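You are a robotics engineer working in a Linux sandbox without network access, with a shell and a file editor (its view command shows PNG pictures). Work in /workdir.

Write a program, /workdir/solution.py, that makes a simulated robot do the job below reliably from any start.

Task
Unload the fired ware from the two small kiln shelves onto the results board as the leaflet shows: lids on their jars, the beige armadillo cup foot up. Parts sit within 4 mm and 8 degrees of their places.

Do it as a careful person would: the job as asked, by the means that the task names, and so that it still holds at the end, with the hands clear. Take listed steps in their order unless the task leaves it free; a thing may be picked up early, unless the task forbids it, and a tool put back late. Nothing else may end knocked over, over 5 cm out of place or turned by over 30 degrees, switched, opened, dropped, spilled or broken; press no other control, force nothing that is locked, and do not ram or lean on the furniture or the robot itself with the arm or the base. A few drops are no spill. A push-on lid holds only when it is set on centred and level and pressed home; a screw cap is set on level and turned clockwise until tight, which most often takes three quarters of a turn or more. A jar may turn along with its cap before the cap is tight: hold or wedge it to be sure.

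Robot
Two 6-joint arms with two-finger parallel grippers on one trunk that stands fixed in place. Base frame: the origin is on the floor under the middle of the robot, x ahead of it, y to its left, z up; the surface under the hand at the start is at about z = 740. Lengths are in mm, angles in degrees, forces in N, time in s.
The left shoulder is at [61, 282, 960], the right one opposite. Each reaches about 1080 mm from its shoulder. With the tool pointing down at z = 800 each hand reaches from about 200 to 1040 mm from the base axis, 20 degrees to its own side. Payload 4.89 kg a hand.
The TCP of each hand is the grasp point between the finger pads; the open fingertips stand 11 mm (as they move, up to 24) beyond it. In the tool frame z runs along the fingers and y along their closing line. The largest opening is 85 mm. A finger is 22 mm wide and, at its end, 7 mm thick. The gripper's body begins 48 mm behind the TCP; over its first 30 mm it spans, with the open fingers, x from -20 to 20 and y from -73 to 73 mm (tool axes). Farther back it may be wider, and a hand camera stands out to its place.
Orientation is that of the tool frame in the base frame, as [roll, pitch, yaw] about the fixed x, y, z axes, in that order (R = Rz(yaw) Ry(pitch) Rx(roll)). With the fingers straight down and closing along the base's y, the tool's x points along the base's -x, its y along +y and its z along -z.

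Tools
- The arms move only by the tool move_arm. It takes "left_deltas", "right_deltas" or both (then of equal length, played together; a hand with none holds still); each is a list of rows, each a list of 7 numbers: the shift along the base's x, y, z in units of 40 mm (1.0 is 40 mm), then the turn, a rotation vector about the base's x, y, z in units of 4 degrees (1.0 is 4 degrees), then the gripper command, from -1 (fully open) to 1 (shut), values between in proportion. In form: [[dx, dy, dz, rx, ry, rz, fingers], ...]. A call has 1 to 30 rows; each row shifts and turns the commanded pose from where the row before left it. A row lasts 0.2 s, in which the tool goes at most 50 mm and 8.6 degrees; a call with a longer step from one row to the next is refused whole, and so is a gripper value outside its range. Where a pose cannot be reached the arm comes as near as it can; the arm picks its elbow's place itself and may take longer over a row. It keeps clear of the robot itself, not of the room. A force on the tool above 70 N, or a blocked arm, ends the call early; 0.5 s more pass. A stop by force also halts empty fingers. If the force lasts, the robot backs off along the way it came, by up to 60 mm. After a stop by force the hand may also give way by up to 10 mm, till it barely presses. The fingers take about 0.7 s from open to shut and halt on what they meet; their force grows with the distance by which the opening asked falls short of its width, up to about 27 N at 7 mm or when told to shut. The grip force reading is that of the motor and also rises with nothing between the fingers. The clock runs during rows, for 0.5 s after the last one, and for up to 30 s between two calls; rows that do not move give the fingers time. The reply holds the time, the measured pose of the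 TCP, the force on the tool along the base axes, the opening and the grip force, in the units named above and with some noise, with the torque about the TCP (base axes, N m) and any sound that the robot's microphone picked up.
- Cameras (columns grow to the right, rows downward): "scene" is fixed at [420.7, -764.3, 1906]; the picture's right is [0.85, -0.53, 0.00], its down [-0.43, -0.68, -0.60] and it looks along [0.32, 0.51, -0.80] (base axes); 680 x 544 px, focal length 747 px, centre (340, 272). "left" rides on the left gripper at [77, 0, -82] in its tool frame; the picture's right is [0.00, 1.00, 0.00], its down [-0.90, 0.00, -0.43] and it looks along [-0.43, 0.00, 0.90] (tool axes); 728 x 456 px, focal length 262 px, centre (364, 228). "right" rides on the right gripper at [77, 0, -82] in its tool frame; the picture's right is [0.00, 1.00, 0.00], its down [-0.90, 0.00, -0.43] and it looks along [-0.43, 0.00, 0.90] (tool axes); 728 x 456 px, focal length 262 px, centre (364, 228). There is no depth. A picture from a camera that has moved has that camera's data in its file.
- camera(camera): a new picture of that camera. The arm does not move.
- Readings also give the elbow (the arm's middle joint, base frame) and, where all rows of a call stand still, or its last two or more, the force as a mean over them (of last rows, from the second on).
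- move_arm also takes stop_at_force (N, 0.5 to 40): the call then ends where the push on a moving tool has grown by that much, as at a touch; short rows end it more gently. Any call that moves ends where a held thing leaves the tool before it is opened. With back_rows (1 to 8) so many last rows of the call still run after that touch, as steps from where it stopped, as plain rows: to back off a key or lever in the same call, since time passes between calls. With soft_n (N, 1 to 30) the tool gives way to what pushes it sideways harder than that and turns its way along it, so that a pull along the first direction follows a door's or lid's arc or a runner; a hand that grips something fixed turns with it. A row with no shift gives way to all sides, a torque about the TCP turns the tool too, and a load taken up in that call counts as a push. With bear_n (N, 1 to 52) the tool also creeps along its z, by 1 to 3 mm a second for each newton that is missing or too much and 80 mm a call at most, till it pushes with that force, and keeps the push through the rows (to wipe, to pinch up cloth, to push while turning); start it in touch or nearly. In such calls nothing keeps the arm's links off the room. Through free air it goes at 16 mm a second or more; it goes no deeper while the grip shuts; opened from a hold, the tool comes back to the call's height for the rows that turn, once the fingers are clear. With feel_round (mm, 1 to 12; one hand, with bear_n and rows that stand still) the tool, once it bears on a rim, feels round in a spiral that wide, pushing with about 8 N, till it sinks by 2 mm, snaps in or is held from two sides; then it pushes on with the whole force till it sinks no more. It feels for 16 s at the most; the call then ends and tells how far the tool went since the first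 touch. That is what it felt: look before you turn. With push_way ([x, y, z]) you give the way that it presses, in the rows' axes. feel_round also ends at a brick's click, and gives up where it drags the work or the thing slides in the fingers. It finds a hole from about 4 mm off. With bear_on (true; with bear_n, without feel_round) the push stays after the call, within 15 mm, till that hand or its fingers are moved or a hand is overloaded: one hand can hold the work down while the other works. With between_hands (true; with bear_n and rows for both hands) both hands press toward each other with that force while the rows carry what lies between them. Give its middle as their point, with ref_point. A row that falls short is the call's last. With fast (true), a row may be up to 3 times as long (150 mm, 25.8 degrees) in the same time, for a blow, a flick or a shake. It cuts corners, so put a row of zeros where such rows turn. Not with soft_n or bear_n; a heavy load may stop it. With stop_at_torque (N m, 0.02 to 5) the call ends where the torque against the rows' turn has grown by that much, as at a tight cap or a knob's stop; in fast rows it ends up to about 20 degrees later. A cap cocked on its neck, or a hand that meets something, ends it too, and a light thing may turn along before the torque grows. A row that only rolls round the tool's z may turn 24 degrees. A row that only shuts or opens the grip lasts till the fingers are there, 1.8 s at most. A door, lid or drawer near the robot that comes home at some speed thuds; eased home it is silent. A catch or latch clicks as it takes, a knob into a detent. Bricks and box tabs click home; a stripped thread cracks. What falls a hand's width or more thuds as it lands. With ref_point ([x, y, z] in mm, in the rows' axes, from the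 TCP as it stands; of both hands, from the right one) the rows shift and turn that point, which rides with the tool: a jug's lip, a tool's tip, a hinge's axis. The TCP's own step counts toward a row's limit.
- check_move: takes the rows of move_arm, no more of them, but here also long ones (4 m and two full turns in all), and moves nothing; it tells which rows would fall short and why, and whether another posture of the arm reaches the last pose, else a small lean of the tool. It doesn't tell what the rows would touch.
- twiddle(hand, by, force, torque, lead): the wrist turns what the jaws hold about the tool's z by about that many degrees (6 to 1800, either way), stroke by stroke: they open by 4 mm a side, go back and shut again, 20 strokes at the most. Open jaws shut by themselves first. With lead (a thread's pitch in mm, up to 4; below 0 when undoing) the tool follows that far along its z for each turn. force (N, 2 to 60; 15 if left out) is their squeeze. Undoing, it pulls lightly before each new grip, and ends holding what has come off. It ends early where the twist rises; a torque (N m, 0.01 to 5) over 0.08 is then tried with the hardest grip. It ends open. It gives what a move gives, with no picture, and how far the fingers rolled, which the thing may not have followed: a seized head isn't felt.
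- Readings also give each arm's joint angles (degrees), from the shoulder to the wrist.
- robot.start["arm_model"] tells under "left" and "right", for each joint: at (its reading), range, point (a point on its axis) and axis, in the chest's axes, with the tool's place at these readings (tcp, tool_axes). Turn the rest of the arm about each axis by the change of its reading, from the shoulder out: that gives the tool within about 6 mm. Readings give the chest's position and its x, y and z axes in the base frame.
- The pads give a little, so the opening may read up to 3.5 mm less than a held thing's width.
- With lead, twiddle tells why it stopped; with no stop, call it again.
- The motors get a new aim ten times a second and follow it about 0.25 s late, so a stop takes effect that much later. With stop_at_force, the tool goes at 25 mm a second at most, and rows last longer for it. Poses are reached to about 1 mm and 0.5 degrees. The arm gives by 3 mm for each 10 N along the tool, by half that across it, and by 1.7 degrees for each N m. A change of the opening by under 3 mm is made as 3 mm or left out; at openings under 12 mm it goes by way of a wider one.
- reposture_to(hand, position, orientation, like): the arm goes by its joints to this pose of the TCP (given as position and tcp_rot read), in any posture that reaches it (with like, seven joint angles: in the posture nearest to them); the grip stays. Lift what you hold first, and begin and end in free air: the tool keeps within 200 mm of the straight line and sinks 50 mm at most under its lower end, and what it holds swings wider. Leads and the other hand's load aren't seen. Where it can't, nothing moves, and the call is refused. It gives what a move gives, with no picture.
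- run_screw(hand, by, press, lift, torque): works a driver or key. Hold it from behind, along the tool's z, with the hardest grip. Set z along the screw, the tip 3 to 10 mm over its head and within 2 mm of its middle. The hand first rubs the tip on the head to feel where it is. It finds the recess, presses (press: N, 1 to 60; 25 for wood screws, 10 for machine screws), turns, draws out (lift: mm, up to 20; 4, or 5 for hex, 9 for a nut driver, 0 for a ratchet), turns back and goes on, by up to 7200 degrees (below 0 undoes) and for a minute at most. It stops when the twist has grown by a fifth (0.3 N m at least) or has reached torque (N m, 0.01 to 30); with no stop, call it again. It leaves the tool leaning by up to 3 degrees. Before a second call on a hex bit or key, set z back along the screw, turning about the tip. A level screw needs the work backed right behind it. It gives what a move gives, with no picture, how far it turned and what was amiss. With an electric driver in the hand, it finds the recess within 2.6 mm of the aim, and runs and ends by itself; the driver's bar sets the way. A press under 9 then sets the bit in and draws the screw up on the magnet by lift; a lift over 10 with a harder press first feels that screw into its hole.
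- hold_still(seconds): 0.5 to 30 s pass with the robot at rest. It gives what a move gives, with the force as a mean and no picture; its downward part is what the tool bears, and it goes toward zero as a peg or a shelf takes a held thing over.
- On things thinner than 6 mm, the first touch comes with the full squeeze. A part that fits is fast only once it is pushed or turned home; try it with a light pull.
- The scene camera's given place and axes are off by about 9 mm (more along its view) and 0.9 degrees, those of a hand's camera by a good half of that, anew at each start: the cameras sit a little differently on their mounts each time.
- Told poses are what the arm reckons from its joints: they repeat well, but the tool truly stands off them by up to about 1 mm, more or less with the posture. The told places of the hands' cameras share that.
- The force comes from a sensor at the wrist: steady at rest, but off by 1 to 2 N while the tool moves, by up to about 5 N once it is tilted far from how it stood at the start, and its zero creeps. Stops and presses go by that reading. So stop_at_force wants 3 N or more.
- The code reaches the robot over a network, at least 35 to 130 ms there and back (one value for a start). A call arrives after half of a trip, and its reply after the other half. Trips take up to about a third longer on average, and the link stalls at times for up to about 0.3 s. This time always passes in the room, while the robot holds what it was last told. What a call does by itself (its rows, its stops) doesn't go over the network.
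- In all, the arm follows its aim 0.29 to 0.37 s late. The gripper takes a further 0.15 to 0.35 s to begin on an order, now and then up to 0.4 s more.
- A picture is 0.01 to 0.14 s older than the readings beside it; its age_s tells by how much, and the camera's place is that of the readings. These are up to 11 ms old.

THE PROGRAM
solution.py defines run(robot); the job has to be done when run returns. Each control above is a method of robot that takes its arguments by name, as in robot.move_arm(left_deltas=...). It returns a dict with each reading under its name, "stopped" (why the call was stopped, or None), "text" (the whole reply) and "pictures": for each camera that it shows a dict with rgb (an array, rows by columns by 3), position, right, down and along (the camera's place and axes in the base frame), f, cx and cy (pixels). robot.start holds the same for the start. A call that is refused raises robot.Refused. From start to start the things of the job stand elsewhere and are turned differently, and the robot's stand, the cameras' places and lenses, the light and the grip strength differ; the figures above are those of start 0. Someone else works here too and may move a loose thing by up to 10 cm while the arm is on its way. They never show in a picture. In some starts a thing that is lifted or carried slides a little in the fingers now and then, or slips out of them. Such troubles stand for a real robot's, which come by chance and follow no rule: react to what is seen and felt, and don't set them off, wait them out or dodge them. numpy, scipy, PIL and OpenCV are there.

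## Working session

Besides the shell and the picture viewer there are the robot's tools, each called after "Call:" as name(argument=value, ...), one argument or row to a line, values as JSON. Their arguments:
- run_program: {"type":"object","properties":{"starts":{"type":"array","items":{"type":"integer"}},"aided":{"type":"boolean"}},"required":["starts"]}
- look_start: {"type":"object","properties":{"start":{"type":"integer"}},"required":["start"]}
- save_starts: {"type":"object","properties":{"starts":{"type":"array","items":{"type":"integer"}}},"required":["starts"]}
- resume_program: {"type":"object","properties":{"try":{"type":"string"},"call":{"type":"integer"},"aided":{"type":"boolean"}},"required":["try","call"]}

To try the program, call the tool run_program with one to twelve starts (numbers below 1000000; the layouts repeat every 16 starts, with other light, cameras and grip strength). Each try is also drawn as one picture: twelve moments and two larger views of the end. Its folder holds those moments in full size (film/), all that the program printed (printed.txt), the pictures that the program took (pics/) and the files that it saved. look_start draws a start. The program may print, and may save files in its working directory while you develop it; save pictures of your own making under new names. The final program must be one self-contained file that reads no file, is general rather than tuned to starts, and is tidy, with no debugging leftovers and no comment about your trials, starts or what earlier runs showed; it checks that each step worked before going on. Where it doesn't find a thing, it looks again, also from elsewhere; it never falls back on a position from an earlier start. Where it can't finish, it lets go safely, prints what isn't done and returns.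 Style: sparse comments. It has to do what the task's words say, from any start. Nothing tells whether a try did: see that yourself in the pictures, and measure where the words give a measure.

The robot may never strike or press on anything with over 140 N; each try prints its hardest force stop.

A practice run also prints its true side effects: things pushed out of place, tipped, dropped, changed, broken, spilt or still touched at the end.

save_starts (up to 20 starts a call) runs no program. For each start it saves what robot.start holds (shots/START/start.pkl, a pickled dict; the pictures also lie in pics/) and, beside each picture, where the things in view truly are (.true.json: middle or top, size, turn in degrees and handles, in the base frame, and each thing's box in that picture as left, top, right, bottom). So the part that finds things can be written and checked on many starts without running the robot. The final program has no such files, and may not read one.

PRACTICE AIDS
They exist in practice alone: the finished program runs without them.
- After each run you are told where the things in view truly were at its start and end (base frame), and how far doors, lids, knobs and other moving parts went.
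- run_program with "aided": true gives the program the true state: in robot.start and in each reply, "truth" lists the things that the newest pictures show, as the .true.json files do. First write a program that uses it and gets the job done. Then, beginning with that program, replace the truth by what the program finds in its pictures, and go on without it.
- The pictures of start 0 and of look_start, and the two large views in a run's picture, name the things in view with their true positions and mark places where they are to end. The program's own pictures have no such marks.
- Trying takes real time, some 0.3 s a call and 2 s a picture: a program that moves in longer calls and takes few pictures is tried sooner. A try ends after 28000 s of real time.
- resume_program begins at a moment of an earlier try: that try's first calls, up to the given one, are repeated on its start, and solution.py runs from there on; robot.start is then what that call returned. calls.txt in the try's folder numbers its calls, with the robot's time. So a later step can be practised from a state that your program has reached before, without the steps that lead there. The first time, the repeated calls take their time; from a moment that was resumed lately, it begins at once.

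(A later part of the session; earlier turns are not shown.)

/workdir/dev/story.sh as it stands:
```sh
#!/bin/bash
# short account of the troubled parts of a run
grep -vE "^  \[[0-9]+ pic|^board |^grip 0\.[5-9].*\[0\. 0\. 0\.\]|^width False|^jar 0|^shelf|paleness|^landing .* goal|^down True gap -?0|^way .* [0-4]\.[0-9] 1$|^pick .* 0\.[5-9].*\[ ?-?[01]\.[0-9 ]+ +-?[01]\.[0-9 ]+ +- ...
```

Call:
run_program(
  starts=[0,1,2,3,4,5,6,9,10,11,14,15],
  aided=true,
)

```text
start 0: the program ran to its end; ended at 1027 s after 466 calls; force stops 0; side effects: none; picture: runs/016_start0/film.png
truly, at the start (base frame, mm): results board middle [867.0, -39.0, 763.0], turned -90.0 degrees; armadillo cup middle [802.0, -357.0, 787.0], turned -85.0 degrees; armadillo cup middle [876.0, 361.0, 787.0], turned -92.0 degrees; armadillo cup middle [782.0, 234.0, 787.0], turned -92.0 degrees; armadillo cup middle [892.0, -349.0, 787.0], turned -85.0 degrees; spice jar middle [971.0, 228.0, 792.0], turned -92.0 degrees; spice jar lid middle [904.0, -478.0, 781.0], turned -175.0 degrees; spice jar middle [992.0, -339.0, 792.0], turned -85.0 degrees; spice jar lid middle [876.0, 231.0, 781.0], turned 178.0 degrees; spice jar middle [1004.0, -469.0, 792.0], turned -85.0 degrees; spice jar lid middle [786.0, 364.0, 781.0], turned 178.0 degrees; posy vase middle [976.0, 357.0, 806.0], turned -92.0 degrees; posy vase middle [948.0, -409.0, 806.0], turned -85.0 degrees; draw ring middle [814.0, -486.0, 772.0], turned -85.0 degrees; draw ring middle [829.0, 298.0, 772.0], turned -92.0 degrees; draw ring middle [853.0, -417.0, 772.0], turned -85.0 degrees
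truly, at the end (base frame, mm): results board middle [867.0, -39.0, 763.0], turned -90.0 degrees; armadillo cup middle [861.0, 78.0, 776.0], turned 72.0 degrees; armadillo cup middle [862.0, 0.0, 776.0], turned 139.0 degrees; armadillo cup middle [861.0, -80.0, 776.0], turned -140.0 degrees; armadillo cup middle [862.0, -161.0, 776.0], turned 55.0 degrees; spice jar middle [939.0, 42.0, 781.0], turned -118.0 degrees; spice jar lid middle [938.0, 41.0, 817.0], turned -130.0 degrees; spice jar middle [939.0, -38.0, 781.0], turned 27.0 degrees; spice jar lid middle [939.0, -39.0, 817.0], turned 136.0 degrees; spice jar middle [938.0, -118.0, 781.0], turned 7.0 degrees; spice jar lid middle [939.0, -118.0, 817.0], turned -176.0 degrees; posy vase middle [938.0, 122.0, 795.0], turned -157.0 degrees; posy vase middle [941.0, -200.0, 795.0], turned -73.0 degrees; draw ring middle [788.0, 125.0, 769.0], turned 173.0 degrees; draw ring middle [788.0, 67.0, 769.0], turned -77.0 degrees; draw ring middle [788.0, 9.0, 769.0], turned -81.0 degrees
blue jar: it is not where it was
DROPPED black lid [884.  81. 888.]
black lid: it has slipped
DROPPED white vase [951. 206. 919.]
white vase: it has slipped
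  [221 ['stopped in row 6 (left hand): the held thing left the tool; the commanded pose is now the measured one']]
white vase: it has slipped
DROPPED teal vase [ 940. -217.  919.]
teal vase: it has slipped
DROPPED cream ring [ 802. -216.  871.]
cream ring: it has slipped
All the ware is in its place.
calls 466 real 1426

start 1: the program ran to its end; ended at 784 s after 387 calls; force stops 0; side effects: none; picture: runs/016_start1/film.png
truly, at the start (base frame, mm): results board middle [812.0, -52.0, 763.0], turned -94.0 degrees; armadillo cup middle [830.0, -360.0, 787.0], turned -80.0 degrees; armadillo cup middle [841.0, 371.0, 787.0], turned -93.0 degrees; armadillo cup middle [745.0, 245.0, 787.0], turned -93.0 degrees; armadillo cup middle [919.0, -344.0, 787.0], turned -80.0 degrees; spice jar middle [935.0, 236.0, 792.0], turned -93.0 degrees; spice jar lid middle [941.0, -472.0, 781.0], turned -170.0 degrees; spice jar middle [1017.0, -327.0, 792.0], turned -80.0 degrees; spice jar lid middle [840.0, 241.0, 781.0], turned 177.0 degrees; spice jar middle [1040.0, -455.0, 792.0], turned -80.0 degrees; spice jar lid middle [751.0, 375.0, 781.0], turned 177.0 degrees; posy vase middle [941.0, 366.0, 806.0], turned -93.0 degrees; posy vase middle [979.0, -399.0, 806.0], turned -80.0 degrees; draw ring middle [853.0, -488.0, 772.0], turned -80.0 degrees; draw ring middle [793.0, 308.0, 772.0], turned -93.0 degrees; draw ring middle [886.0, -416.0, 772.0], turned -80.0 degrees
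truly, at the end (base frame, mm): results board middle [812.0, -52.0, 763.0], turned -94.0 degrees; armadillo cup middle [816.0, 68.0, 776.0], turned 69.0 degrees; armadillo cup middle [810.0, -12.0, 776.0], turned -103.0 degrees; armadillo cup middle [804.0, -92.0, 776.0], turned -145.0 degrees; armadillo cup middle [797.0, -171.0, 776.0], turned -26.0 degrees; spice jar middle [891.0, 23.0, 781.0], turned -121.0 degrees; spice jar lid middle [891.0, 22.0, 817.0], turned -138.0 degrees; spice jar middle [884.0, -57.0, 781.0], turned 50.0 degrees; spice jar lid middle [884.0, -58.0, 817.0], turned 138.0 degrees; spice jar middle [878.0, -137.0, 781.0], turned -117.0 degrees; spice jar lid middle [877.0, -136.0, 817.0], turned 128.0 degrees; posy vase middle [897.0, 103.0, 795.0], turned -109.0 degrees; posy vase middle [872.0, -218.0, 795.0], turned -84.0 degrees; draw ring middle [747.0, 118.0, 769.0], turned -67.0 degrees; draw ring middle [743.0, 61.0, 769.0], turned -89.0 degrees; draw ring middle [738.0, 3.0, 769.0], turned -104.0 degrees
DROPPED black lid [839. 241. 888.]
black lid: it has slipped
DROPPED orange ring [ 886. -416.  871.]
orange ring: it has slipped
DROPPED dark ring [855. 223. 871.]
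dark ring: it has slipped
DROPPED cone pack [ 789. -433.  876.]
cone pack: it has slipped
All the ware is in its place.
calls 387 real 1099

start 2: the program ran to its end; ended at 2313 s after 803 calls; force stops 0; side effects: res vase0 broken; picture: runs/016_start2/film.png
truly, at the start (base frame, mm): results board middle [839.0, 44.0, 763.0], turned -98.0 degrees; armadillo cup middle [762.0, -255.0, 787.0], turned -86.0 degrees; armadillo cup middle [934.0, 463.0, 787.0], turned -93.0 degrees; armadillo cup middle [836.0, 339.0, 787.0], turned -93.0 degrees; armadillo cup middle [852.0, -248.0, 787.0], turned -86.0 degrees; spice jar middle [1026.0, 328.0, 792.0], turned -93.0 degrees; spice jar lid middle [862.0, -378.0, 781.0], turned -176.0 degrees; spice jar middle [951.0, -240.0, 792.0], turned -86.0 degrees; spice jar lid middle [931.0, 333.0, 781.0], turned 177.0 degrees; spice jar middle [961.0, -370.0, 792.0], turned -86.0 degrees; spice jar lid middle [844.0, 468.0, 781.0], turned 177.0 degrees; posy vase middle [1034.0, 457.0, 806.0], turned -93.0 degrees; posy vase middle [906.0, -309.0, 806.0], turned -86.0 degrees; draw ring middle [772.0, -385.0, 772.0], turned -86.0 degrees; draw ring middle [885.0, 401.0, 772.0], turned -93.0 degrees; draw ring middle [812.0, -316.0, 772.0], turned -86.0 degrees
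truly, at the end (base frame, mm): results board middle [839.0, 44.0, 763.0], turned -98.0 degrees; armadillo cup middle [849.0, 164.0, 776.0], turned 36.0 degrees; armadillo cup middle [839.0, 85.0, 776.0], turned -116.0 degrees; armadillo cup middle [829.0, 4.0, 776.0], turned -110.0 degrees; armadillo cup middle [816.0, -74.0, 776.0], turned 108.0 degrees; spice jar middle [922.0, 112.0, 781.0], turned -102.0 degrees; spice jar lid middle [923.0, 112.0, 817.0], turned 162.0 degrees; spice jar middle [909.0, 36.0, 781.0], turned -154.0 degrees; spice jar lid middle [910.0, 36.0, 817.0], turned 142.0 degrees; spice jar middle [898.0, -45.0, 781.0], turned -51.0 degrees; spice jar lid middle [898.0, -45.0, 817.0], turned 130.0 degrees; posy vase middle [888.0, -126.0, 795.0], turned 164.0 degrees; draw ring middle [786.0, 218.0, 769.0], turned -45.0 degrees; draw ring middle [777.0, 161.0, 769.0], turned -100.0 degrees; draw ring middle [769.0, 103.0, 769.0], turned -96.0 degrees; draw ring middle [761.0, 46.0, 769.0], turned -75.0 degrees
t has slipped
DROPPED cone pack [ 722. -246.  875.]
cone pack: it has slipped
cone pack: it is not where it was
cone pack: it is not where it was
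cone pack: it is not where it was
cone pack: it is not where it was
cone pack: it is not where it was
cone pack: it is not where it was
cone pack: it is not where it was
cone pack: it is not where it was
Traceback (most recent call last):
  File "solution.py", line 1729, in run
    _run(Rec())
    ~~~~^^^^^^^
  File "solution.py", line 1654, in run
    step()
    ~~~~^^
  File "solution.py", line 1636, in do
    self.work()
    ~~~~~~~~~^^
  File "solution.py", line 1596, in work
    self.advance(part)
    ~~~~~~~~~~~~^^^^^^
  File "solution.py", line 1561, in advance
    self.search(other)
    ~~~~~~~~~~~^^^^^^^
  File "solution.py", line 1285, in search
    self.comb(part, place, tried)
    ~~~~~~~~~^^^^^^^^^^^^^^^^^^^^
  File "solution.py", line 1263, in comb
    views, spots = self.look_round(arm, place), place + spots[norm(spots) < 170]
                   ~~~~~~~~~~~~~~~^^^^^^^^^^^^
  File "solution.py", line 1226, in look_round
    views = [self.view_from(arm, viewpoint(point + UP * 20, attitude(heading * arm.side, lean), 310))
             ~~~~~~~~~~~~~~^^^^^^^^^^^^^^^^^^^^^^^^^^^^^^^^^^^^^^^^^^^^^^^^^^^^^^^^^^^^^^^^^^^^^^^^^^
  File "solution.py", line 1176, in view_from
    self.travel(arm, next((pose for pose in turns if abs(posture(arm.hand, pose)[1]) < 166
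    ~~~~~~~~~~~^^^^^^^^^^^^^^^^^^^^^^^^^^^^^^^^^^^^^^^^^^^^^^^^^^^^^^^^^^^^^^^^^^^^^^^^^^^
  File "solution.py", line 1167, in travel
    arm.go(*[shifted(pose, UP * max(0, height - pose[0][2])) for pose in (arm.aim, end)], end,
    ~~~~~~^^^^^^^^^^^^^^^^^^^^^^^^^^^^^^^^^^^^^^^^^^^^^^^^^^^^^^^^^^^^^^^^^^^^^^^^^^^^^^^^^^^^
  File "solution.py", line 696, in go
    stopped = self.play(self.rows_through(poses, step))
  File "solution.py", line 1686, in _drop_play
    return _play(self, rows, **options)
  File "solution.py", line 668, in play
    self.readings.update(self.robot.move_arm(**{self.hand + "_deltas": deltas}, **options))
                         ~~~~~~~~~~~~~~~~~~~^^^^^^^^^^^^^^^^^^^^^^^^^^^^^^^^^^^^^^^^^^^^^^
  File "solution.py", line 1713, in call
    raise RuntimeError('dev cap')
RuntimeError: dev cap
calls 803 real 3006

start 3: the program ran to its end; ended at 2340 s after 813 calls; force stops 0; side effects: none; picture: runs/016_start3/film.png
truly, at the start (base frame, mm): results board middle [787.0, -17.0, 763.0], turned -102.0 degrees; armadillo cup middle [702.0, -304.0, 787.0], turned -88.0 degrees; armadillo cup middle [790.0, 437.0, 787.0], turned -93.0 degrees; armadillo cup middle [693.0, 312.0, 787.0], turned -93.0 degrees; armadillo cup middle [792.0, -301.0, 787.0], turned -88.0 degrees; spice jar middle [882.0, 301.0, 792.0], turned -93.0 degrees; spice jar lid middle [796.0, -431.0, 781.0], turned -178.0 degrees; spice jar middle [892.0, -298.0, 792.0], turned -88.0 degrees; spice jar lid middle [788.0, 307.0, 781.0], turned 177.0 degrees; spice jar middle [896.0, -427.0, 792.0], turned -88.0 degrees; spice jar lid middle [700.0, 441.0, 781.0], turned 177.0 degrees; posy vase middle [889.0, 431.0, 806.0], turned -93.0 degrees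; posy vase middle [844.0, -364.0, 806.0], turned -88.0 degrees; draw ring middle [706.0, -434.0, 772.0], turned -88.0 degrees; draw ring middle [741.0, 374.0, 772.0], turned -93.0 degrees; draw ring middle [749.0, -367.0, 772.0], turned -88.0 degrees
truly, at the end (base frame, mm): results board middle [787.0, -17.0, 763.0], turned -102.0 degrees; armadillo cup middle [790.0, 22.0, 776.0], turned -116.0 degrees; armadillo cup middle [773.0, -55.0, 776.0], turned 104.0 degrees; armadillo cup middle [758.0, -133.0, 776.0], turned 128.0 degrees; spice jar middle [857.0, -31.0, 781.0], turned 66.0 degrees; spice jar lid middle [858.0, -32.0, 817.0], turned 139.0 degrees; spice jar middle [841.0, -111.0, 781.0], turned -108.0 degrees; spice jar lid middle [842.0, -111.0, 817.0], turned 130.0 degrees; posy vase middle [891.0, 126.0, 795.0], turned -145.0 degrees; posy vase middle [827.0, -189.0, 795.0], turned -88.0 degrees; draw ring middle [732.0, 103.0, 769.0], turned -99.0 degrees; draw ring middle [720.0, 46.0, 769.0], turned -105.0 degrees; draw ring middle [709.0, -10.0, 769.0], turned -22.0 degrees; slumped cone pat middle [673.0, -220.0, 781.0], turned -102.0 degrees; small kiln shelf middle [771.0, 373.0, 752.0], turned 177.0 degrees; small kiln shelf middle [779.0, -366.0, 752.0], turned -178.0 degrees
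DROPPED white vase [889. 209. 919.]
white vase: it has slipped
white vase: it does not go home
DROPPED green cup [805. 102. 901.]
green cup: it has slipped
DROPPED red cup [733. 128. 901.]
red cup: it has slipped
  [287 ["left hand out of reach, approached as far as the arm can: row 23 (row 23: the arm would meet the robot's body; short by 3.0 mm and 2.0 degrees)"]]
red cup: the left hand did not arrive (it fell short)
DROPPED cone pack [ 683. -142.  875.]
cone pack: it has slipped
Traceback (most recent call last):
  File "solution.py", line 1729, in run
    _run(Rec())
    ~~~~^^^^^^^
  File "solution.py", line 1654, in run
    step()
    ~~~~^^
  File "solution.py", line 1636, in do
    self.work()
    ~~~~~~~~~^^
  File "solution.py", line 1596, in work
    self.advance(part)
    ~~~~~~~~~~~~^^^^^^
  File "solution.py", line 1561, in advance
    self.search(other)
    ~~~~~~~~~~~^^^^^^^
  File "solution.py", line 1285, in search
    self.comb(part, place, tried)
    ~~~~~~~~~^^^^^^^^^^^^^^^^^^^^
  File "solution.py", line 1270, in comb
    close = self.look_closely(arm, middle)
  File "solution.py", line 1256, in look_closely
    views.append(self.view_from(arm, one_of(tools, costs.argmin())))
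                 ~~~~~~~~~~~~~~^^^^^^^^^^^^^^^^^^^^^^^^^^^^^^^^^^^^
  File "solution.py", line 1178, in view_from
    return arm.look()
           ~~~~~~~~^^
  File "solution.py", line 659, in look
    picture = self.robot.camera(camera=self.hand)["pictures"][self.hand]
              ~~~~~~~~~~~~~~~~~^^^^^^^^^^^^^^^^^^
  File "solution.py", line 1713, in call
    raise RuntimeError('dev cap')
RuntimeError: dev cap
calls 813 real 3003

start 4: the program ran to its end; ended at 1000 s after 402 calls; force stops 0; side effects: res cup3 broken; picture: runs/016_start4/film.png
truly, at the start (base frame, mm): results board middle [849.0, 12.0, 763.0], turned -97.0 degrees; armadillo cup middle [809.0, -294.0, 787.0], turned -101.0 degrees; armadillo cup middle [883.0, 439.0, 787.0], turned -99.0 degrees; armadillo cup middle [773.0, 326.0, 787.0], turned -99.0 degrees; armadillo cup middle [898.0, -311.0, 787.0], turned -101.0 degrees; spice jar middle [961.0, 295.0, 792.0], turned -99.0 degrees; spice jar lid middle [872.0, -439.0, 781.0], turned 169.0 degrees; spice jar middle [996.0, -331.0, 792.0], turned -101.0 degrees; spice jar lid middle [867.0, 310.0, 781.0], turned 171.0 degrees; spice jar middle [970.0, -458.0, 792.0], turned -101.0 degrees; spice jar lid middle [794.0, 454.0, 781.0], turned 171.0 degrees; posy vase middle [982.0, 423.0, 806.0], turned -99.0 degrees; posy vase middle [934.0, -385.0, 806.0], turned -101.0 degrees; draw ring middle [784.0, -421.0, 772.0], turned -101.0 degrees; draw ring middle [828.0, 382.0, 772.0], turned -99.0 degrees; draw ring middle [841.0, -366.0, 772.0], turned -101.0 degrees
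truly, at the end (base frame, mm): results board middle [849.0, 12.0, 763.0], turned -97.0 degrees; armadillo cup middle [859.0, 132.0, 776.0], turned -8.0 degrees; armadillo cup middle [743.0, 334.0, 787.0], turned -34.0 degrees; armadillo cup middle [838.0, -27.0, 776.0], turned -112.0 degrees; armadillo cup middle [-1923.0, -8396.0, -60008.0], turned -18.0 degrees; spice jar middle [929.0, 82.0, 781.0], turned -127.0 degrees; spice jar lid middle [930.0, 82.0, 817.0], turned 51.0 degrees; spice jar middle [921.0, 3.0, 781.0], turned -89.0 degrees; spice jar lid middle [921.0, 3.0, 817.0], turned 136.0 degrees; spice jar middle [910.0, -76.0, 781.0], turned -16.0 degrees; spice jar lid middle [910.0, -76.0, 817.0], turned 125.0 degrees; posy vase middle [937.0, 216.0, 778.0], turned 130.0 degrees; posy vase middle [901.0, -156.0, 795.0], turned -97.0 degrees; draw ring middle [784.0, -421.0, 772.0], turned -101.0 degrees; draw ring middle [828.0, 382.0, 772.0], turned -99.0 degrees; draw ring middle [841.0, -366.0, 772.0], turned -101.0 degrees
DROPPED blue lid [ 873. -249.  888.]
blue lid: it has slipped
blue lid: its jar is not in its place
DROPPED white vase [941. 161. 919.]
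white vase: it has slipped
white vase: there is no room to grasp it
DROPPED beige cup [789.  19. 951.]
beige cup: it has slipped
beige cup: the board has moved
beige cup: the board has moved
beige cup: the board has moved
beige cup: the board has moved
beige cup: the board has moved
beige cup: the board has moved
beige cup: the board has moved
beige cup: the board has moved
beige cup: the board has moved
beige cup: the board has moved
beige cup: the board has moved
beige cup: the board has moved
Stopped: the beige cup cannot be set down
  [399 ['heard: crash']]
Not done: white vase, rust cup, beige cup, cream ring, yellow ring, orange ring, dark ring, cone pack
calls 402 real 1453

start 5: the program ran to its end; ended at 2335 s after 793 calls; force stops 0; side effects: none; picture: runs/016_start5/film.png
truly, at the start (base frame, mm): results board middle [851.0, -104.0, 763.0], turned -91.0 degrees; armadillo cup middle [744.0, -388.0, 787.0], turned -103.0 degrees; armadillo cup middle [814.0, 329.0, 787.0], turned -74.0 degrees; armadillo cup middle [765.0, 179.0, 787.0], turned -74.0 degrees; armadillo cup middle [832.0, -408.0, 787.0], turned -103.0 degrees; spice jar middle [947.0, 233.0, 792.0], turned -74.0 degrees; spice jar lid middle [804.0, -534.0, 781.0], turned 167.0 degrees; spice jar middle [930.0, -429.0, 792.0], turned -103.0 degrees; spice jar lid middle [856.0, 206.0, 781.0], turned -164.0 degrees; spice jar middle [901.0, -556.0, 792.0], turned -103.0 degrees; spice jar lid middle [728.0, 303.0, 781.0], turned -164.0 degrees; posy vase middle [910.0, 357.0, 806.0], turned -74.0 degrees; posy vase middle [867.0, -482.0, 806.0], turned -103.0 degrees; draw ring middle [716.0, -515.0, 772.0], turned -103.0 degrees; draw ring middle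 [789.0, 254.0, 772.0], turned -74.0 degrees; draw ring middle [774.0, -461.0, 772.0], turned -103.0 degrees
truly, at the end (base frame, mm): results board middle [851.0, -104.0, 763.0], turned -91.0 degrees; armadillo cup middle [846.0, 16.0, 776.0], turned 64.0 degrees; armadillo cup middle [845.0, -63.0, 776.0], turned -83.0 degrees; armadillo cup middle [844.0, -143.0, 776.0], turned -124.0 degrees; armadillo cup middle [843.0, -224.0, 776.0], turned -24.0 degrees; spice jar middle [923.0, -25.0, 781.0], turned -107.0 degrees; spice jar lid middle [924.0, -25.0, 817.0], turned -148.0 degrees; spice jar middle [923.0, -104.0, 781.0], turned 20.0 degrees; spice jar lid middle [922.0, -104.0, 817.0], turned 156.0 degrees; spice jar middle [923.0, -185.0, 781.0], turned -98.0 degrees; spice jar lid middle [922.0, -185.0, 817.0], turned 144.0 degrees; posy vase middle [926.0, 55.0, 795.0], turned -110.0 degrees; posy vase middle [920.0, -265.0, 795.0], turned -85.0 degrees; draw ring middle [775.0, 62.0, 769.0], turned -76.0 degrees; draw ring middle [774.0, 5.0, 769.0], turned -61.0 degrees; draw ring middle [774.0, -53.0, 769.0], turned 29.0 degrees
DROPPED black lid [859. 121. 889.]
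black lid: it has slipped
red cup: it is not where it was
DROPPED beige cup [ 817. -307.  937.]
beige cup: it has slipped
DROPPED orange ring [ 774. -444.  871.]
orange ring: it has slipped
DROPPED cone pack [ 765. -243.  876.]
cone pack: it has slipped
cone pack: there is no room to grasp it
Traceback (most recent call last):
  File "solution.py", line 1729, in run
    _run(Rec())
    ~~~~^^^^^^^
  File "solution.py", line 1654, in run
    step()
    ~~~~^^
  File "solution.py", line 1636, in do
    self.work()
    ~~~~~~~~~^^
  File "solution.py", line 1596, in work
    self.advance(part)
    ~~~~~~~~~~~~^^^^^^
  File "solution.py", line 1561, in advance
    self.search(other)
    ~~~~~~~~~~~^^^^^^^
  File "solution.py", line 1285, in search
    self.comb(part, place, tried)
    ~~~~~~~~~^^^^^^^^^^^^^^^^^^^^
  File "solution.py", line 1270, in comb
    close = self.look_closely(arm, middle)
  File "solution.py", line 1256, in look_closely
    views.append(self.view_from(arm, one_of(tools, costs.argmin())))
                 ~~~~~~~~~~~~~~^^^^^^^^^^^^^^^^^^^^^^^^^^^^^^^^^^^^
  File "solution.py", line 1178, in view_from
    return arm.look()
           ~~~~~~~~^^
  File "solution.py", line 659, in look
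    picture = self.robot.camera(camera=self.hand)["pictures"][self.hand]
              ~~~~~~~~~~~~~~~~~^^^^^^^^^^^^^^^^^^
  File "solution.py", line 1713, in call
    raise RuntimeError('dev cap')
RuntimeError: dev cap
calls 793 real 3001

start 6: the program ran to its end; ended at 1043 s after 455 calls; force stops 0; side effects: none; picture: runs/016_start6/film.png
truly, at the start (base frame, mm): results board middle [840.0, 73.0, 763.0], turned -90.0 degrees; armadillo cup middle [713.0, -250.0, 787.0], turned -87.0 degrees; armadillo cup middle [824.0, 497.0, 787.0], turned -84.0 degrees; armadillo cup middle [748.0, 358.0, 787.0], turned -84.0 degrees; armadillo cup middle [802.0, -245.0, 787.0], turned -87.0 degrees; spice jar middle [937.0, 378.0, 792.0], turned -84.0 degrees; spice jar lid middle [809.0, -375.0, 781.0], turned -177.0 degrees; spice jar middle [902.0, -240.0, 792.0], turned -87.0 degrees; spice jar lid middle [843.0, 368.0, 781.0], turned -174.0 degrees; spice jar middle [909.0, -370.0, 792.0], turned -87.0 degrees; spice jar lid middle [735.0, 488.0, 781.0], turned -174.0 degrees; posy vase middle [924.0, 507.0, 806.0], turned -84.0 degrees; posy vase middle [856.0, -308.0, 806.0], turned -87.0 degrees; draw ring middle [719.0, -380.0, 772.0], turned -87.0 degrees; draw ring middle [786.0, 427.0, 772.0], turned -84.0 degrees; draw ring middle [761.0, -313.0, 772.0], turned -87.0 degrees
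truly, at the end (base frame, mm): results board middle [840.0, 73.0, 763.0], turned -90.0 degrees; armadillo cup middle [834.0, 194.0, 776.0], turned -60.0 degrees; armadillo cup middle [834.0, 114.0, 776.0], turned -101.0 degrees; armadillo cup middle [836.0, 33.0, 776.0], turned 123.0 degrees; armadillo cup middle [835.0, -47.0, 776.0], turned 3.0 degrees; spice jar middle [913.0, 152.0, 781.0], turned -95.0 degrees; spice jar lid middle [913.0, 152.0, 817.0], turned -170.0 degrees; spice jar middle [912.0, 73.0, 781.0], turned 28.0 degrees; spice jar lid middle [913.0, 73.0, 817.0], turned 153.0 degrees; spice jar middle [912.0, -8.0, 781.0], turned -2.0 degrees; spice jar lid middle [913.0, -8.0, 817.0], turned 136.0 degrees; posy vase middle [913.0, 233.0, 795.0], turned -104.0 degrees; posy vase middle [915.0, -86.0, 795.0], turned 20.0 degrees; draw ring middle [762.0, 238.0, 769.0], turned -27.0 degrees; draw ring middle [762.0, 180.0, 769.0], turned -84.0 degrees; draw ring middle [761.0, 122.0, 769.0], turned -90.0 degrees
DROPPED teal vase [ 876. -228.  919.]
teal vase: it has slipped
DROPPED red cup [769. 276. 900.]
red cup: it has slipped
DROPPED cream ring [743. -19. 872.]
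cream ring: it has slipped
DROPPED cone pack [ 731. -136.  876.]
cone pack: it has slipped
cone pack: there is no room to grasp it
cone pack: there is no room to grasp it
cone pack: there is no room to grasp it
Not done: cone pack
calls 455 real 1472

start 9: the program ran to its end; ended at 919 s after 434 calls; force stops 0; side effects: none; picture: runs/016_start9/film.png
truly, at the start (base frame, mm): results board middle [854.0, 50.0, 763.0], turned -89.0 degrees; armadillo cup middle [743.0, -288.0, 787.0], turned -74.0 degrees; armadillo cup middle [827.0, 456.0, 787.0], turned -98.0 degrees; armadillo cup middle [719.0, 341.0, 787.0], turned -98.0 degrees; armadillo cup middle [830.0, -263.0, 787.0], turned -74.0 degrees; spice jar middle [907.0, 313.0, 792.0], turned -98.0 degrees; spice jar lid middle [866.0, -388.0, 781.0], turned -164.0 degrees; spice jar middle [926.0, -235.0, 792.0], turned -74.0 degrees; spice jar lid middle [813.0, 327.0, 781.0], turned 172.0 degrees; spice jar middle [962.0, -360.0, 792.0], turned -74.0 degrees; spice jar lid middle [738.0, 470.0, 781.0], turned 172.0 degrees; posy vase middle [926.0, 442.0, 806.0], turned -98.0 degrees; posy vase middle [896.0, -311.0, 806.0], turned -74.0 degrees; draw ring middle [780.0, -413.0, 772.0], turned -74.0 degrees; draw ring middle [773.0, 399.0, 772.0], turned -98.0 degrees; draw ring middle [805.0, -338.0, 772.0], turned -74.0 degrees
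truly, at the end (base frame, mm): results board middle [854.0, 50.0, 763.0], turned -89.0 degrees; armadillo cup middle [847.0, 171.0, 776.0], turned 92.0 degrees; armadillo cup middle [847.0, 90.0, 776.0], turned -104.0 degrees; armadillo cup middle [849.0, 10.0, 776.0], turned -100.0 degrees; armadillo cup middle [850.0, -70.0, 776.0], turned 0.0 degrees; spice jar middle [925.0, 131.0, 781.0], turned -121.0 degrees; spice jar lid middle [926.0, 131.0, 817.0], turned 176.0 degrees; spice jar middle [926.0, 52.0, 781.0], turned 19.0 degrees; spice jar lid middle [926.0, 53.0, 817.0], turned 140.0 degrees; spice jar middle [927.0, -29.0, 781.0], turned 11.0 degrees; spice jar lid middle [927.0, -28.0, 817.0], turned 121.0 degrees; posy vase middle [926.0, 212.0, 795.0], turned 93.0 degrees; posy vase middle [930.0, -108.0, 795.0], turned 76.0 degrees; draw ring middle [774.0, 215.0, 769.0], turned -26.0 degrees; draw ring middle [775.0, 157.0, 769.0], turned -94.0 degrees; draw ring middle [776.0, 99.0, 769.0], turned -76.0 degrees
DROPPED white vase [925. 211. 919.]
white vase: it has slipped
DROPPED teal vase [ 930. -109.  918.]
teal vase: it has slipped
DROPPED rust cup [827. 440. 901.]
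rust cup: it has slipped
rust cup: it is not where it was
DROPPED cone pack [777. -75. 875.]
cone pack: it has slipped
All the ware is in its place.
calls 434 real 1323

start 10: the program ran to its end; ended at 2285 s after 779 calls; force stops 0; side effects: none; picture: runs/016_start10/film.png
truly, at the start (base frame, mm): results board middle [833.0, -77.0, 763.0], turned -94.0 degrees; armadillo cup middle [711.0, -390.0, 787.0], turned -85.0 degrees; armadillo cup middle [859.0, 348.0, 787.0], turned -82.0 degrees; armadillo cup middle [788.0, 207.0, 787.0], turned -82.0 degrees; armadillo cup middle [801.0, -382.0, 787.0], turned -85.0 degrees; spice jar middle [976.0, 233.0, 792.0], turned -82.0 degrees; spice jar lid middle [812.0, -512.0, 781.0], turned -175.0 degrees; spice jar middle [900.0, -374.0, 792.0], turned -85.0 degrees; spice jar lid middle [882.0, 220.0, 781.0], turned -172.0 degrees; spice jar middle [911.0, -503.0, 792.0], turned -85.0 degrees; spice jar lid middle [770.0, 336.0, 781.0], turned -172.0 degrees; posy vase middle [958.0, 362.0, 806.0], turned -82.0 degrees; posy vase middle [856.0, -443.0, 806.0], turned -85.0 degrees; draw ring middle [722.0, -520.0, 772.0], turned -85.0 degrees; draw ring middle [824.0, 277.0, 772.0], turned -82.0 degrees; draw ring middle [761.0, -451.0, 772.0], turned -85.0 degrees
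truly, at the end (base frame, mm): results board middle [833.0, -77.0, 763.0], turned -94.0 degrees; armadillo cup middle [835.0, 44.0, 776.0], turned 79.0 degrees; armadillo cup middle [829.0, -36.0, 776.0], turned -164.0 degrees; armadillo cup middle [825.0, -116.0, 776.0], turned -140.0 degrees; armadillo cup middle [819.0, -196.0, 776.0], turned 127.0 degrees; spice jar middle [910.0, -1.0, 781.0], turned -106.0 degrees; spice jar lid middle [910.0, -1.0, 817.0], turned -143.0 degrees; spice jar middle [906.0, -82.0, 781.0], turned 40.0 degrees; spice jar lid middle [782.0, 5.0, 779.0], turned 12.0 degrees; spice jar middle [900.0, -161.0, 781.0], turned -84.0 degrees; spice jar lid middle [900.0, -161.0, 817.0], turned -179.0 degrees; posy vase middle [1033.0, 384.0, 771.0], turned -64.0 degrees; posy vase middle [895.0, -241.0, 795.0], turned -77.0 degrees; draw ring middle [766.0, 93.0, 769.0], turned -65.0 degrees; draw ring middle [824.0, 277.0, 772.0], turned -82.0 degrees; draw ring middle [761.0, -451.0, 772.0], turned -85.0 degrees
DROPPED black lid [857. -67. 887.]
black lid: it has slipped
black lid: there is no room to grasp it
DROPPED white vase [959. 362. 919.]
white vase: it has slipped
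white vase: there is no room to grasp it
DROPPED beige cup [ 793. -302.  938.]
beige cup: it has slipped
DROPPED cone pack [ 747. -196.  874.]
cone pack: it has slipped
Traceback (most recent call last):
  File "solution.py", line 1729, in run
    _run(Rec())
    ~~~~^^^^^^^
  File "solution.py", line 1654, in run
    step()
    ~~~~^^
  File "solution.py", line 1636, in do
    self.work()
    ~~~~~~~~~^^
  File "solution.py", line 1596, in work
    self.advance(part)
    ~~~~~~~~~~~~^^^^^^
  File "solution.py", line 1561, in advance
    self.search(other)
    ~~~~~~~~~~~^^^^^^^
  File "solution.py", line 1285, in search
    self.comb(part, place, tried)
    ~~~~~~~~~^^^^^^^^^^^^^^^^^^^^
  File "solution.py", line 1270, in comb
    close = self.look_closely(arm, middle)
  File "solution.py", line 1256, in look_closely
    views.append(self.view_from(arm, one_of(tools, costs.argmin())))
                 ~~~~~~~~~~~~~~^^^^^^^^^^^^^^^^^^^^^^^^^^^^^^^^^^^^
  File "solution.py", line 1176, in view_from
    self.travel(arm, next((pose for pose in turns if abs(posture(arm.hand, pose)[1]) < 166
    ~~~~~~~~~~~^^^^^^^^^^^^^^^^^^^^^^^^^^^^^^^^^^^^^^^^^^^^^^^^^^^^^^^^^^^^^^^^^^^^^^^^^^^
  File "solution.py", line 1167, in travel
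    arm.go(*[shifted(pose, UP * max(0, height - pose[0][2])) for pose in (arm.aim, end)], end,
    ~~~~~~^^^^^^^^^^^^^^^^^^^^^^^^^^^^^^^^^^^^^^^^^^^^^^^^^^^^^^^^^^^^^^^^^^^^^^^^^^^^^^^^^^^^
  File "solution.py", line 696, in go
    stopped = self.play(self.rows_through(poses, step))
  File "solution.py", line 1686, in _drop_play
    return _play(self, rows, **options)
  File "solution.py", line 668, in play
    self.readings.update(self.robot.move_arm(**{self.hand + "_deltas": deltas}, **options))
                         ~~~~~~~~~~~~~~~~~~~^^^^^^^^^^^^^^^^^^^^^^^^^^^^^^^^^^^^^^^^^^^^^^
  File "solution.py", line 1713, in call
    raise RuntimeError('dev cap')
RuntimeError: dev cap
calls 779 real 3004

start 11: the program ran to its end; ended at 931 s after 439 calls; force stops 0; side effects: none; picture: runs/016_start11/film.png
truly, at the start (base frame, mm): results board middle [796.0, -67.0, 763.0], turned -89.0 degrees; armadillo cup middle [824.0, -353.0, 787.0], turned -107.0 degrees; armadillo cup middle [867.0, 387.0, 787.0], turned -102.0 degrees; armadillo cup middle [751.0, 279.0, 787.0], turned -102.0 degrees; armadillo cup middle [910.0, -379.0, 787.0], turned -107.0 degrees; spice jar middle [937.0, 239.0, 792.0], turned -102.0 degrees; spice jar lid middle [872.0, -504.0, 781.0], turned 163.0 degrees; spice jar middle [1006.0, -408.0, 792.0], turned -107.0 degrees; spice jar lid middle [844.0, 259.0, 781.0], turned 168.0 degrees; spice jar middle [968.0, -533.0, 792.0], turned -107.0 degrees; spice jar lid middle [779.0, 406.0, 781.0], turned 168.0 degrees; posy vase middle [964.0, 366.0, 806.0], turned -102.0 degrees; posy vase middle [939.0, -456.0, 806.0], turned -107.0 degrees; draw ring middle [786.0, -478.0, 772.0], turned -107.0 degrees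; draw ring middle [809.0, 333.0, 772.0], turned -102.0 degrees; draw ring middle [848.0, -429.0, 772.0], turned -107.0 degrees
truly, at the end (base frame, mm): results board middle [796.0, -67.0, 763.0], turned -89.0 degrees; armadillo cup middle [787.0, 53.0, 776.0], turned -96.0 degrees; armadillo cup middle [788.0, -28.0, 776.0], turned -112.0 degrees; armadillo cup middle [791.0, -106.0, 776.0], turned -179.0 degrees; armadillo cup middle [792.0, -187.0, 776.0], turned -46.0 degrees; spice jar middle [866.0, 15.0, 781.0], turned -118.0 degrees; spice jar lid middle [866.0, 15.0, 817.0], turned -166.0 degrees; spice jar middle [869.0, -66.0, 781.0], turned 173.0 degrees; spice jar lid middle [870.0, -67.0, 817.0], turned 117.0 degrees; spice jar middle [869.0, -143.0, 781.0], turned -145.0 degrees; spice jar lid middle [868.0, -143.0, 817.0], turned 115.0 degrees; posy vase middle [865.0, 94.0, 795.0], turned -35.0 degrees; posy vase middle [873.0, -225.0, 795.0], turned -94.0 degrees; draw ring middle [714.0, 97.0, 769.0], turned -79.0 degrees; draw ring middle [714.0, 39.0, 769.0], turned -95.0 degrees; draw ring middle [716.0, -20.0, 769.0], turned -102.0 degrees
DROPPED amber jar [ 873. -161.  910.]
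amber jar: it has slipped
DROPPED black lid [819. -72. 888.]
black lid: it has slipped
DROPPED white vase [913. 231. 919.]
white vase: it has slipped
dark ring: it has moved
DROPPED cone pack [ 745. -348.  875.]
cone pack: it has slipped
All the ware is in its place.
calls 439 real 1316

start 14: the program ran to its end; ended at 1490 s after 614 calls; force stops 0; side effects: none; picture: runs/016_start14/film.png
truly, at the start (base frame, mm): results board middle [796.0, 2.0, 763.0], turned -91.0 degrees; armadillo cup middle [808.0, -346.0, 787.0], turned -71.0 degrees; armadillo cup middle [814.0, 399.0, 787.0], turned -88.0 degrees; armadillo cup middle [728.0, 266.0, 787.0], turned -88.0 degrees; armadillo cup middle [893.0, -318.0, 787.0], turned -71.0 degrees; spice jar middle [918.0, 273.0, 792.0], turned -88.0 degrees; spice jar lid middle [935.0, -441.0, 781.0], turned -161.0 degrees; spice jar middle [988.0, -286.0, 792.0], turned -71.0 degrees; spice jar lid middle [823.0, 270.0, 781.0], turned -178.0 degrees; spice jar middle [1030.0, -409.0, 792.0], turned -71.0 degrees; spice jar lid middle [724.0, 396.0, 781.0], turned -178.0 degrees; posy vase middle [914.0, 403.0, 806.0], turned -88.0 degrees; posy vase middle [962.0, -363.0, 806.0], turned -71.0 degrees; draw ring middle [850.0, -470.0, 772.0], turned -71.0 degrees; draw ring middle [771.0, 333.0, 772.0], turned -88.0 degrees; draw ring middle [872.0, -394.0, 772.0], turned -71.0 degrees
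truly, at the end (base frame, mm): results board middle [796.0, 2.0, 763.0], turned -91.0 degrees; armadillo cup middle [792.0, 123.0, 776.0], turned 80.0 degrees; armadillo cup middle [790.0, 42.0, 776.0], turned -96.0 degrees; armadillo cup middle [789.0, -37.0, 776.0], turned -90.0 degrees; armadillo cup middle [787.0, -118.0, 776.0], turned 133.0 degrees; spice jar middle [869.0, 80.0, 781.0], turned -34.0 degrees; spice jar lid middle [869.0, 80.0, 822.0], turned -158.0 degrees; spice jar middle [868.0, 2.0, 781.0], turned 58.0 degrees; spice jar lid middle [868.0, 1.0, 817.0], turned 154.0 degrees; spice jar middle [866.0, -80.0, 781.0], turned -102.0 degrees; spice jar lid middle [867.0, -80.0, 817.0], turned 136.0 degrees; posy vase middle [872.0, 162.0, 795.0], turned -104.0 degrees; posy vase middle [864.0, -161.0, 795.0], turned -27.0 degrees; draw ring middle [722.0, 169.0, 769.0], turned -18.0 degrees; draw ring middle [720.0, 111.0, 769.0], turned -83.0 degrees; draw ring middle [719.0, 53.0, 769.0], turned -70.0 degrees
blue jar: it is not where it was
DROPPED blue lid [823.  65. 892.]
blue lid: it has slipped
blue lid: its jar is not in its place
DROPPED teal vase [ 865. -159.  919.]
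teal vase: it has slipped
DROPPED rust cup [791.  42. 900.]
rust cup: it has slipped
DROPPED cone pack [ 762. -341.  876.]
cone pack: it has slipped
teal vase: it does not go home
All the ware is in its place.
calls 614 real 2035

start 15: the program ran to its end; ended at 899 s after 406 calls; force stops 0; side effects: none; picture: runs/016_start15/film.png
truly, at the start (base frame, mm): results board middle [828.0, 41.0, 763.0], turned -90.0 degrees; armadillo cup middle [780.0, -249.0, 787.0], turned -82.0 degrees; armadillo cup middle [790.0, 460.0, 787.0], turned -95.0 degrees; armadillo cup middle [690.0, 337.0, 787.0], turned -95.0 degrees; armadillo cup middle [869.0, -236.0, 787.0], turned -82.0 degrees; spice jar middle [879.0, 322.0, 792.0], turned -95.0 degrees; spice jar lid middle [888.0, -365.0, 781.0], turned -172.0 degrees; spice jar middle [968.0, -222.0, 792.0], turned -82.0 degrees; spice jar lid middle [784.0, 330.0, 781.0], turned 175.0 degrees; spice jar middle [987.0, -350.0, 792.0], turned -82.0 degrees; spice jar lid middle [700.0, 467.0, 781.0], turned 175.0 degrees; posy vase middle [889.0, 452.0, 806.0], turned -95.0 degrees; posy vase middle [928.0, -293.0, 806.0], turned -82.0 degrees; draw ring middle [799.0, -378.0, 772.0], turned -82.0 degrees; draw ring middle [740.0, 398.0, 772.0], turned -95.0 degrees; draw ring middle [834.0, -307.0, 772.0], turned -82.0 degrees
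truly, at the end (base frame, mm): results board middle [828.0, 41.0, 763.0], turned -90.0 degrees; armadillo cup middle [823.0, 162.0, 776.0], turned 85.0 degrees; armadillo cup middle [821.0, 82.0, 776.0], turned -38.0 degrees; armadillo cup middle [822.0, 2.0, 776.0], turned -100.0 degrees; armadillo cup middle [820.0, -78.0, 776.0], turned 117.0 degrees; spice jar middle [901.0, 121.0, 781.0], turned -109.0 degrees; spice jar lid middle [901.0, 121.0, 817.0], turned -133.0 degrees; spice jar middle [899.0, 42.0, 781.0], turned 35.0 degrees; spice jar lid middle [899.0, 42.0, 817.0], turned 146.0 degrees; spice jar middle [899.0, -38.0, 781.0], turned 17.0 degrees; spice jar lid middle [900.0, -38.0, 817.0], turned 124.0 degrees; posy vase middle [901.0, 201.0, 795.0], turned -107.0 degrees; posy vase middle [900.0, -121.0, 795.0], turned -76.0 degrees; draw ring middle [752.0, 207.0, 769.0], turned -36.0 degrees; draw ring middle [750.0, 150.0, 769.0], turned -93.0 degrees; draw ring middle [750.0, 90.0, 769.0], turned -84.0 degrees
DROPPED black lid [801. 247. 889.]
black lid: it has slipped
DROPPED rust cup [789. 460. 900.]
rust cup: it has slipped
DROPPED beige cup [767.  41. 862.]
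beige cup: it has slipped
DROPPED cone pack [ 736. -320.  875.]
cone pack: it has slipped
All the ware is in its place.
calls 406 real 1262
```

```bash
cd /workdir; sed -i 's/cut -c1-150/cut -c1-125/' dev/story.sh; echo == 14; dev/story.sh 016_start14 | sed -n '/DROPPED blue lid/,/black lid/p' | head -40; echo == 4; dev/story.sh 016_start4 | sed -n '/DROPPED blue lid/,$p' | head -75; grep -n "^board" runs/016_start4/notes.txt | tail -26 | head -5
```

```text
== 14
DROPPED blue lid [823.   65.  892.2]
TROUBLE it has slipped
===== blue lid 231.1
after slip 0.0 [820.7  64.6 924.3]
===== blue lid 234.2
SEARCH blue lid [823.2  64.6 876.7]
leads [('0.65', [874.0, 77.0, 805.0]), ('0.54', [874.0, 77.0, 805.0]), ('0.53', [799.0, -109.0, 776.0]), ('0.53', [799.0, -10
inspect [874.   76.6 804.7]
   hunt blue lid 0.56 [873.   75.4 803.7] [ 0.2 -0.4  0.9]
way blue lid left 15.6 6
pick blue lid 0.41 [870.6  82.  790.1] [1.3 0.1 0.4]
jar -0.26 [870.2  75.4 754. ] [ 0.5 -5.3 -0. ]
TROUBLE its jar is not in its place
===== blue lid 302.6
landing blue lid [714.7 -48.1 762. ] 2.0
grip 0.76 [-4.2  0.2  5.1] [ 1.1 -6.1  0.9]
grip 0.77 [ 0.4 -0.  -0.7] [ 0.7 -1.   0.7]
down True gap 32.8 [0.1 2.8 0.5] 52.0
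placed blue lid -0.12 [3.4 4.2 0. ] tilt 1.0
===== blue jar 316.0
SEARCH blue jar [869.7  80.7 754. ]
leads [('0.57', [731.0, -34.0, 791.0]), ('0.39', [879.0, -6.0, 774.0]), ('0.32', [880.0, 3.0, 767.0]), ('0.30', [880.0, 2.0, 
inspect [731.1 -34.2 790.5]
   hunt blue jar 0.76 [730.6 -34.6 789.6] [ 0. -0.  1.]
SEARCH blue lid [714.9 -48.2 762. ]
   hunt blue lid 0.56 [ 800.3 -107.4  777.7] [-0. -0.  1.]
leads [('0.70', [800.0, -108.0, 776.0]), ('0.69', [800.0, -108.0, 776.0]), ('0.68', [800.0, -108.0, 775.0]), ('0.68', [800.0,
inspect [ 799.5 -108.4  776.1]
   hunt blue lid 0.73 [ 799.8 -108.4  775. ] [-0.3 -0.2  0.9]
===== blue lid 423.7
pick blue lid 0.70 [ 803.5 -104.7  759.8] [-0.6  0.4 -0.4]
grip 0.87 [-1.7 -0.3  1.4] [ 1.7 -0.6  0.5]
down True gap 2.5 [-0.5  1.2  1. ] 20.8
===== black lid 452.3
== 4
DROPPED blue lid [ 873.3 -249.2  888. ]
TROUBLE it has slipped
===== blue lid 226.2
after slip 0.0 [ 867.1 -245.5  918.9]
===== blue lid 229.3
SEARCH blue lid [ 872.7 -248.8  872.2]
leads [('0.66', [852.0, -299.0, 792.0]), ('0.44', [866.0, -304.0, 781.0]), ('0.35', [745.0, -337.0, 780.0]), ('0.28', [743.0,
inspect [ 851.9 -299.3  792. ]
   hunt blue lid 0.64 [ 851.9 -299.3  792.3] [-0.9  0.1  0.5]
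way blue lid right 14.3 6
pick blue lid 0.78 [ 866.  -300.6  784.8] [0.4 0.  0.2]
jar -0.09 [928.3  79.2 754. ] [-1.5 -3.4 -0. ]
TROUBLE its jar is not in its place
===== blue lid 291.2
landing blue lid [763.1 -29.7 762. ] 4.4
down True gap -1.9 [-2.9  0.7  0.3] 56.0
===== blue jar 310.2
SEARCH blue jar [929.9  82.5 754. ]
   hunt blue jar 0.60 [930.2  81.5 789.5] [0. 0. 1.]
leads [('0.85', [930.0, 82.0, 780.0]), ('0.84', [930.0, 83.0, 780.0]), ('0.74', [930.0, 83.0, 780.0]), ('0.40', [931.0, 83.0,
inspect [930.   82.5 780.3]
   hunt blue jar 0.75 [930.1  82.2 781.5] [0. 0. 1.]
===== blue lid 345.3
===== black lid 379.0
===== amber lid 407.6
weak black lid 0.40 shown 1.00
grip 0.77 [-0.1 -0.4 -0.5] [1.3 0.2 0.9]
===== white vase 438.8
  [201 TEXT ['heard: thud']]
DROPPED white vase [941.  160.7 918.9]
TROUBLE it has slipped
===== white vase 457.0
after slip 0.0 [936.2 158.  963.5]
===== white vase 460.1
SEARCH white vase [941.  160.7 878.1]
leads [('0.65', [938.0, 218.0, 780.0]), ('0.29', [951.0, 202.0, 772.0]), ('0.26', [940.0, 218.0, 761.0]), ('0.25', [930.0, 20
inspect [937.8 218.  780.2]
   hunt white vase 0.68 [937.8 217.8 778.2] [ 0.4  0.7 -0.5]
way white vase None inf 9
TROUBLE there is no room to grasp it
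===== teal vase 496.8
===== green cup 537.5
pick green cup 0.87 [ 806.  -293.2  765. ] [-3.6  0.6 -0. ]
===== rust cup 564.9
===== red cup 595.0
===== beige cup 619.7
way beige cup right 1.2 None
pick beige cup 0.83 [ 899.8 -312.2  765. ] [ 2.  -0.7 -0. ]
meeting 26.6 [782.4   8.8 865.5] [ 0.8  0.5 -0.3]
DROPPED beige cup [789.4  18.7 950.7]
TROUBLE it has slipped
===== beige cup 648.8
after slip 0.0 [782.2   8.1 954.2]
===== beige cup 651.9
SEARCH beige cup [800.1  37.1 945. ]
leads [('0.41', [804.0, 86.0, 784.0]), ('0.36', [813.0, 93.0, 794.0]), ('0.36', [809.0, 89.0, 785.0]), ('0.35', [809.0, 90.0,
inspect [803.7  86.3 784.2]
   hunt beige cup 0.54 [803.8  85.9 786.1] [0.8 0.5 0.4]
way beige cup None inf 10
CLEAR rust cup
landing rust cup [742.5 334.3 765. ] 0.3
===== beige cup 755.6
way beige cup left 24.1 8
pick beige cup 0.45 [786.   73.2 777.6] [-0.8 -1.1 -0.3]
landing beige cup [761.3 452.8 809.3] 6.7
grip 0.43 [0. 0. 0.] [0. 0. 0.]
TROUBLE the board has moved
===== beige cup 783.2
landing beige cup [761.3 452.8 809.3] 6.7
grip 0.44 [0.5 0.3 0.6] [-0.1 -0.7  0.2]
TROUBLE the board has moved
===== beige cup 800.8
landing beige cup [761.3 452.8 809.3] 6.6
grip 0.42 [0. 0. 0.] [0. 0. 0.]
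TROUBLE the board has moved
332:board 0.66 shown 0.31 [-0.5  0.3  0. ]
347:board 0.61 shown 0.23 [ 0.5 -0.4  0. ]
354:board 0.38 shown 0.32 [ 0.8  2.1 -0. ]
356:board found 0.74 [848.9  11.7 762.4] -97.12215556731782
362:board 0.31 shown 0.29 [ 1.6  2.4 -0. ]
```

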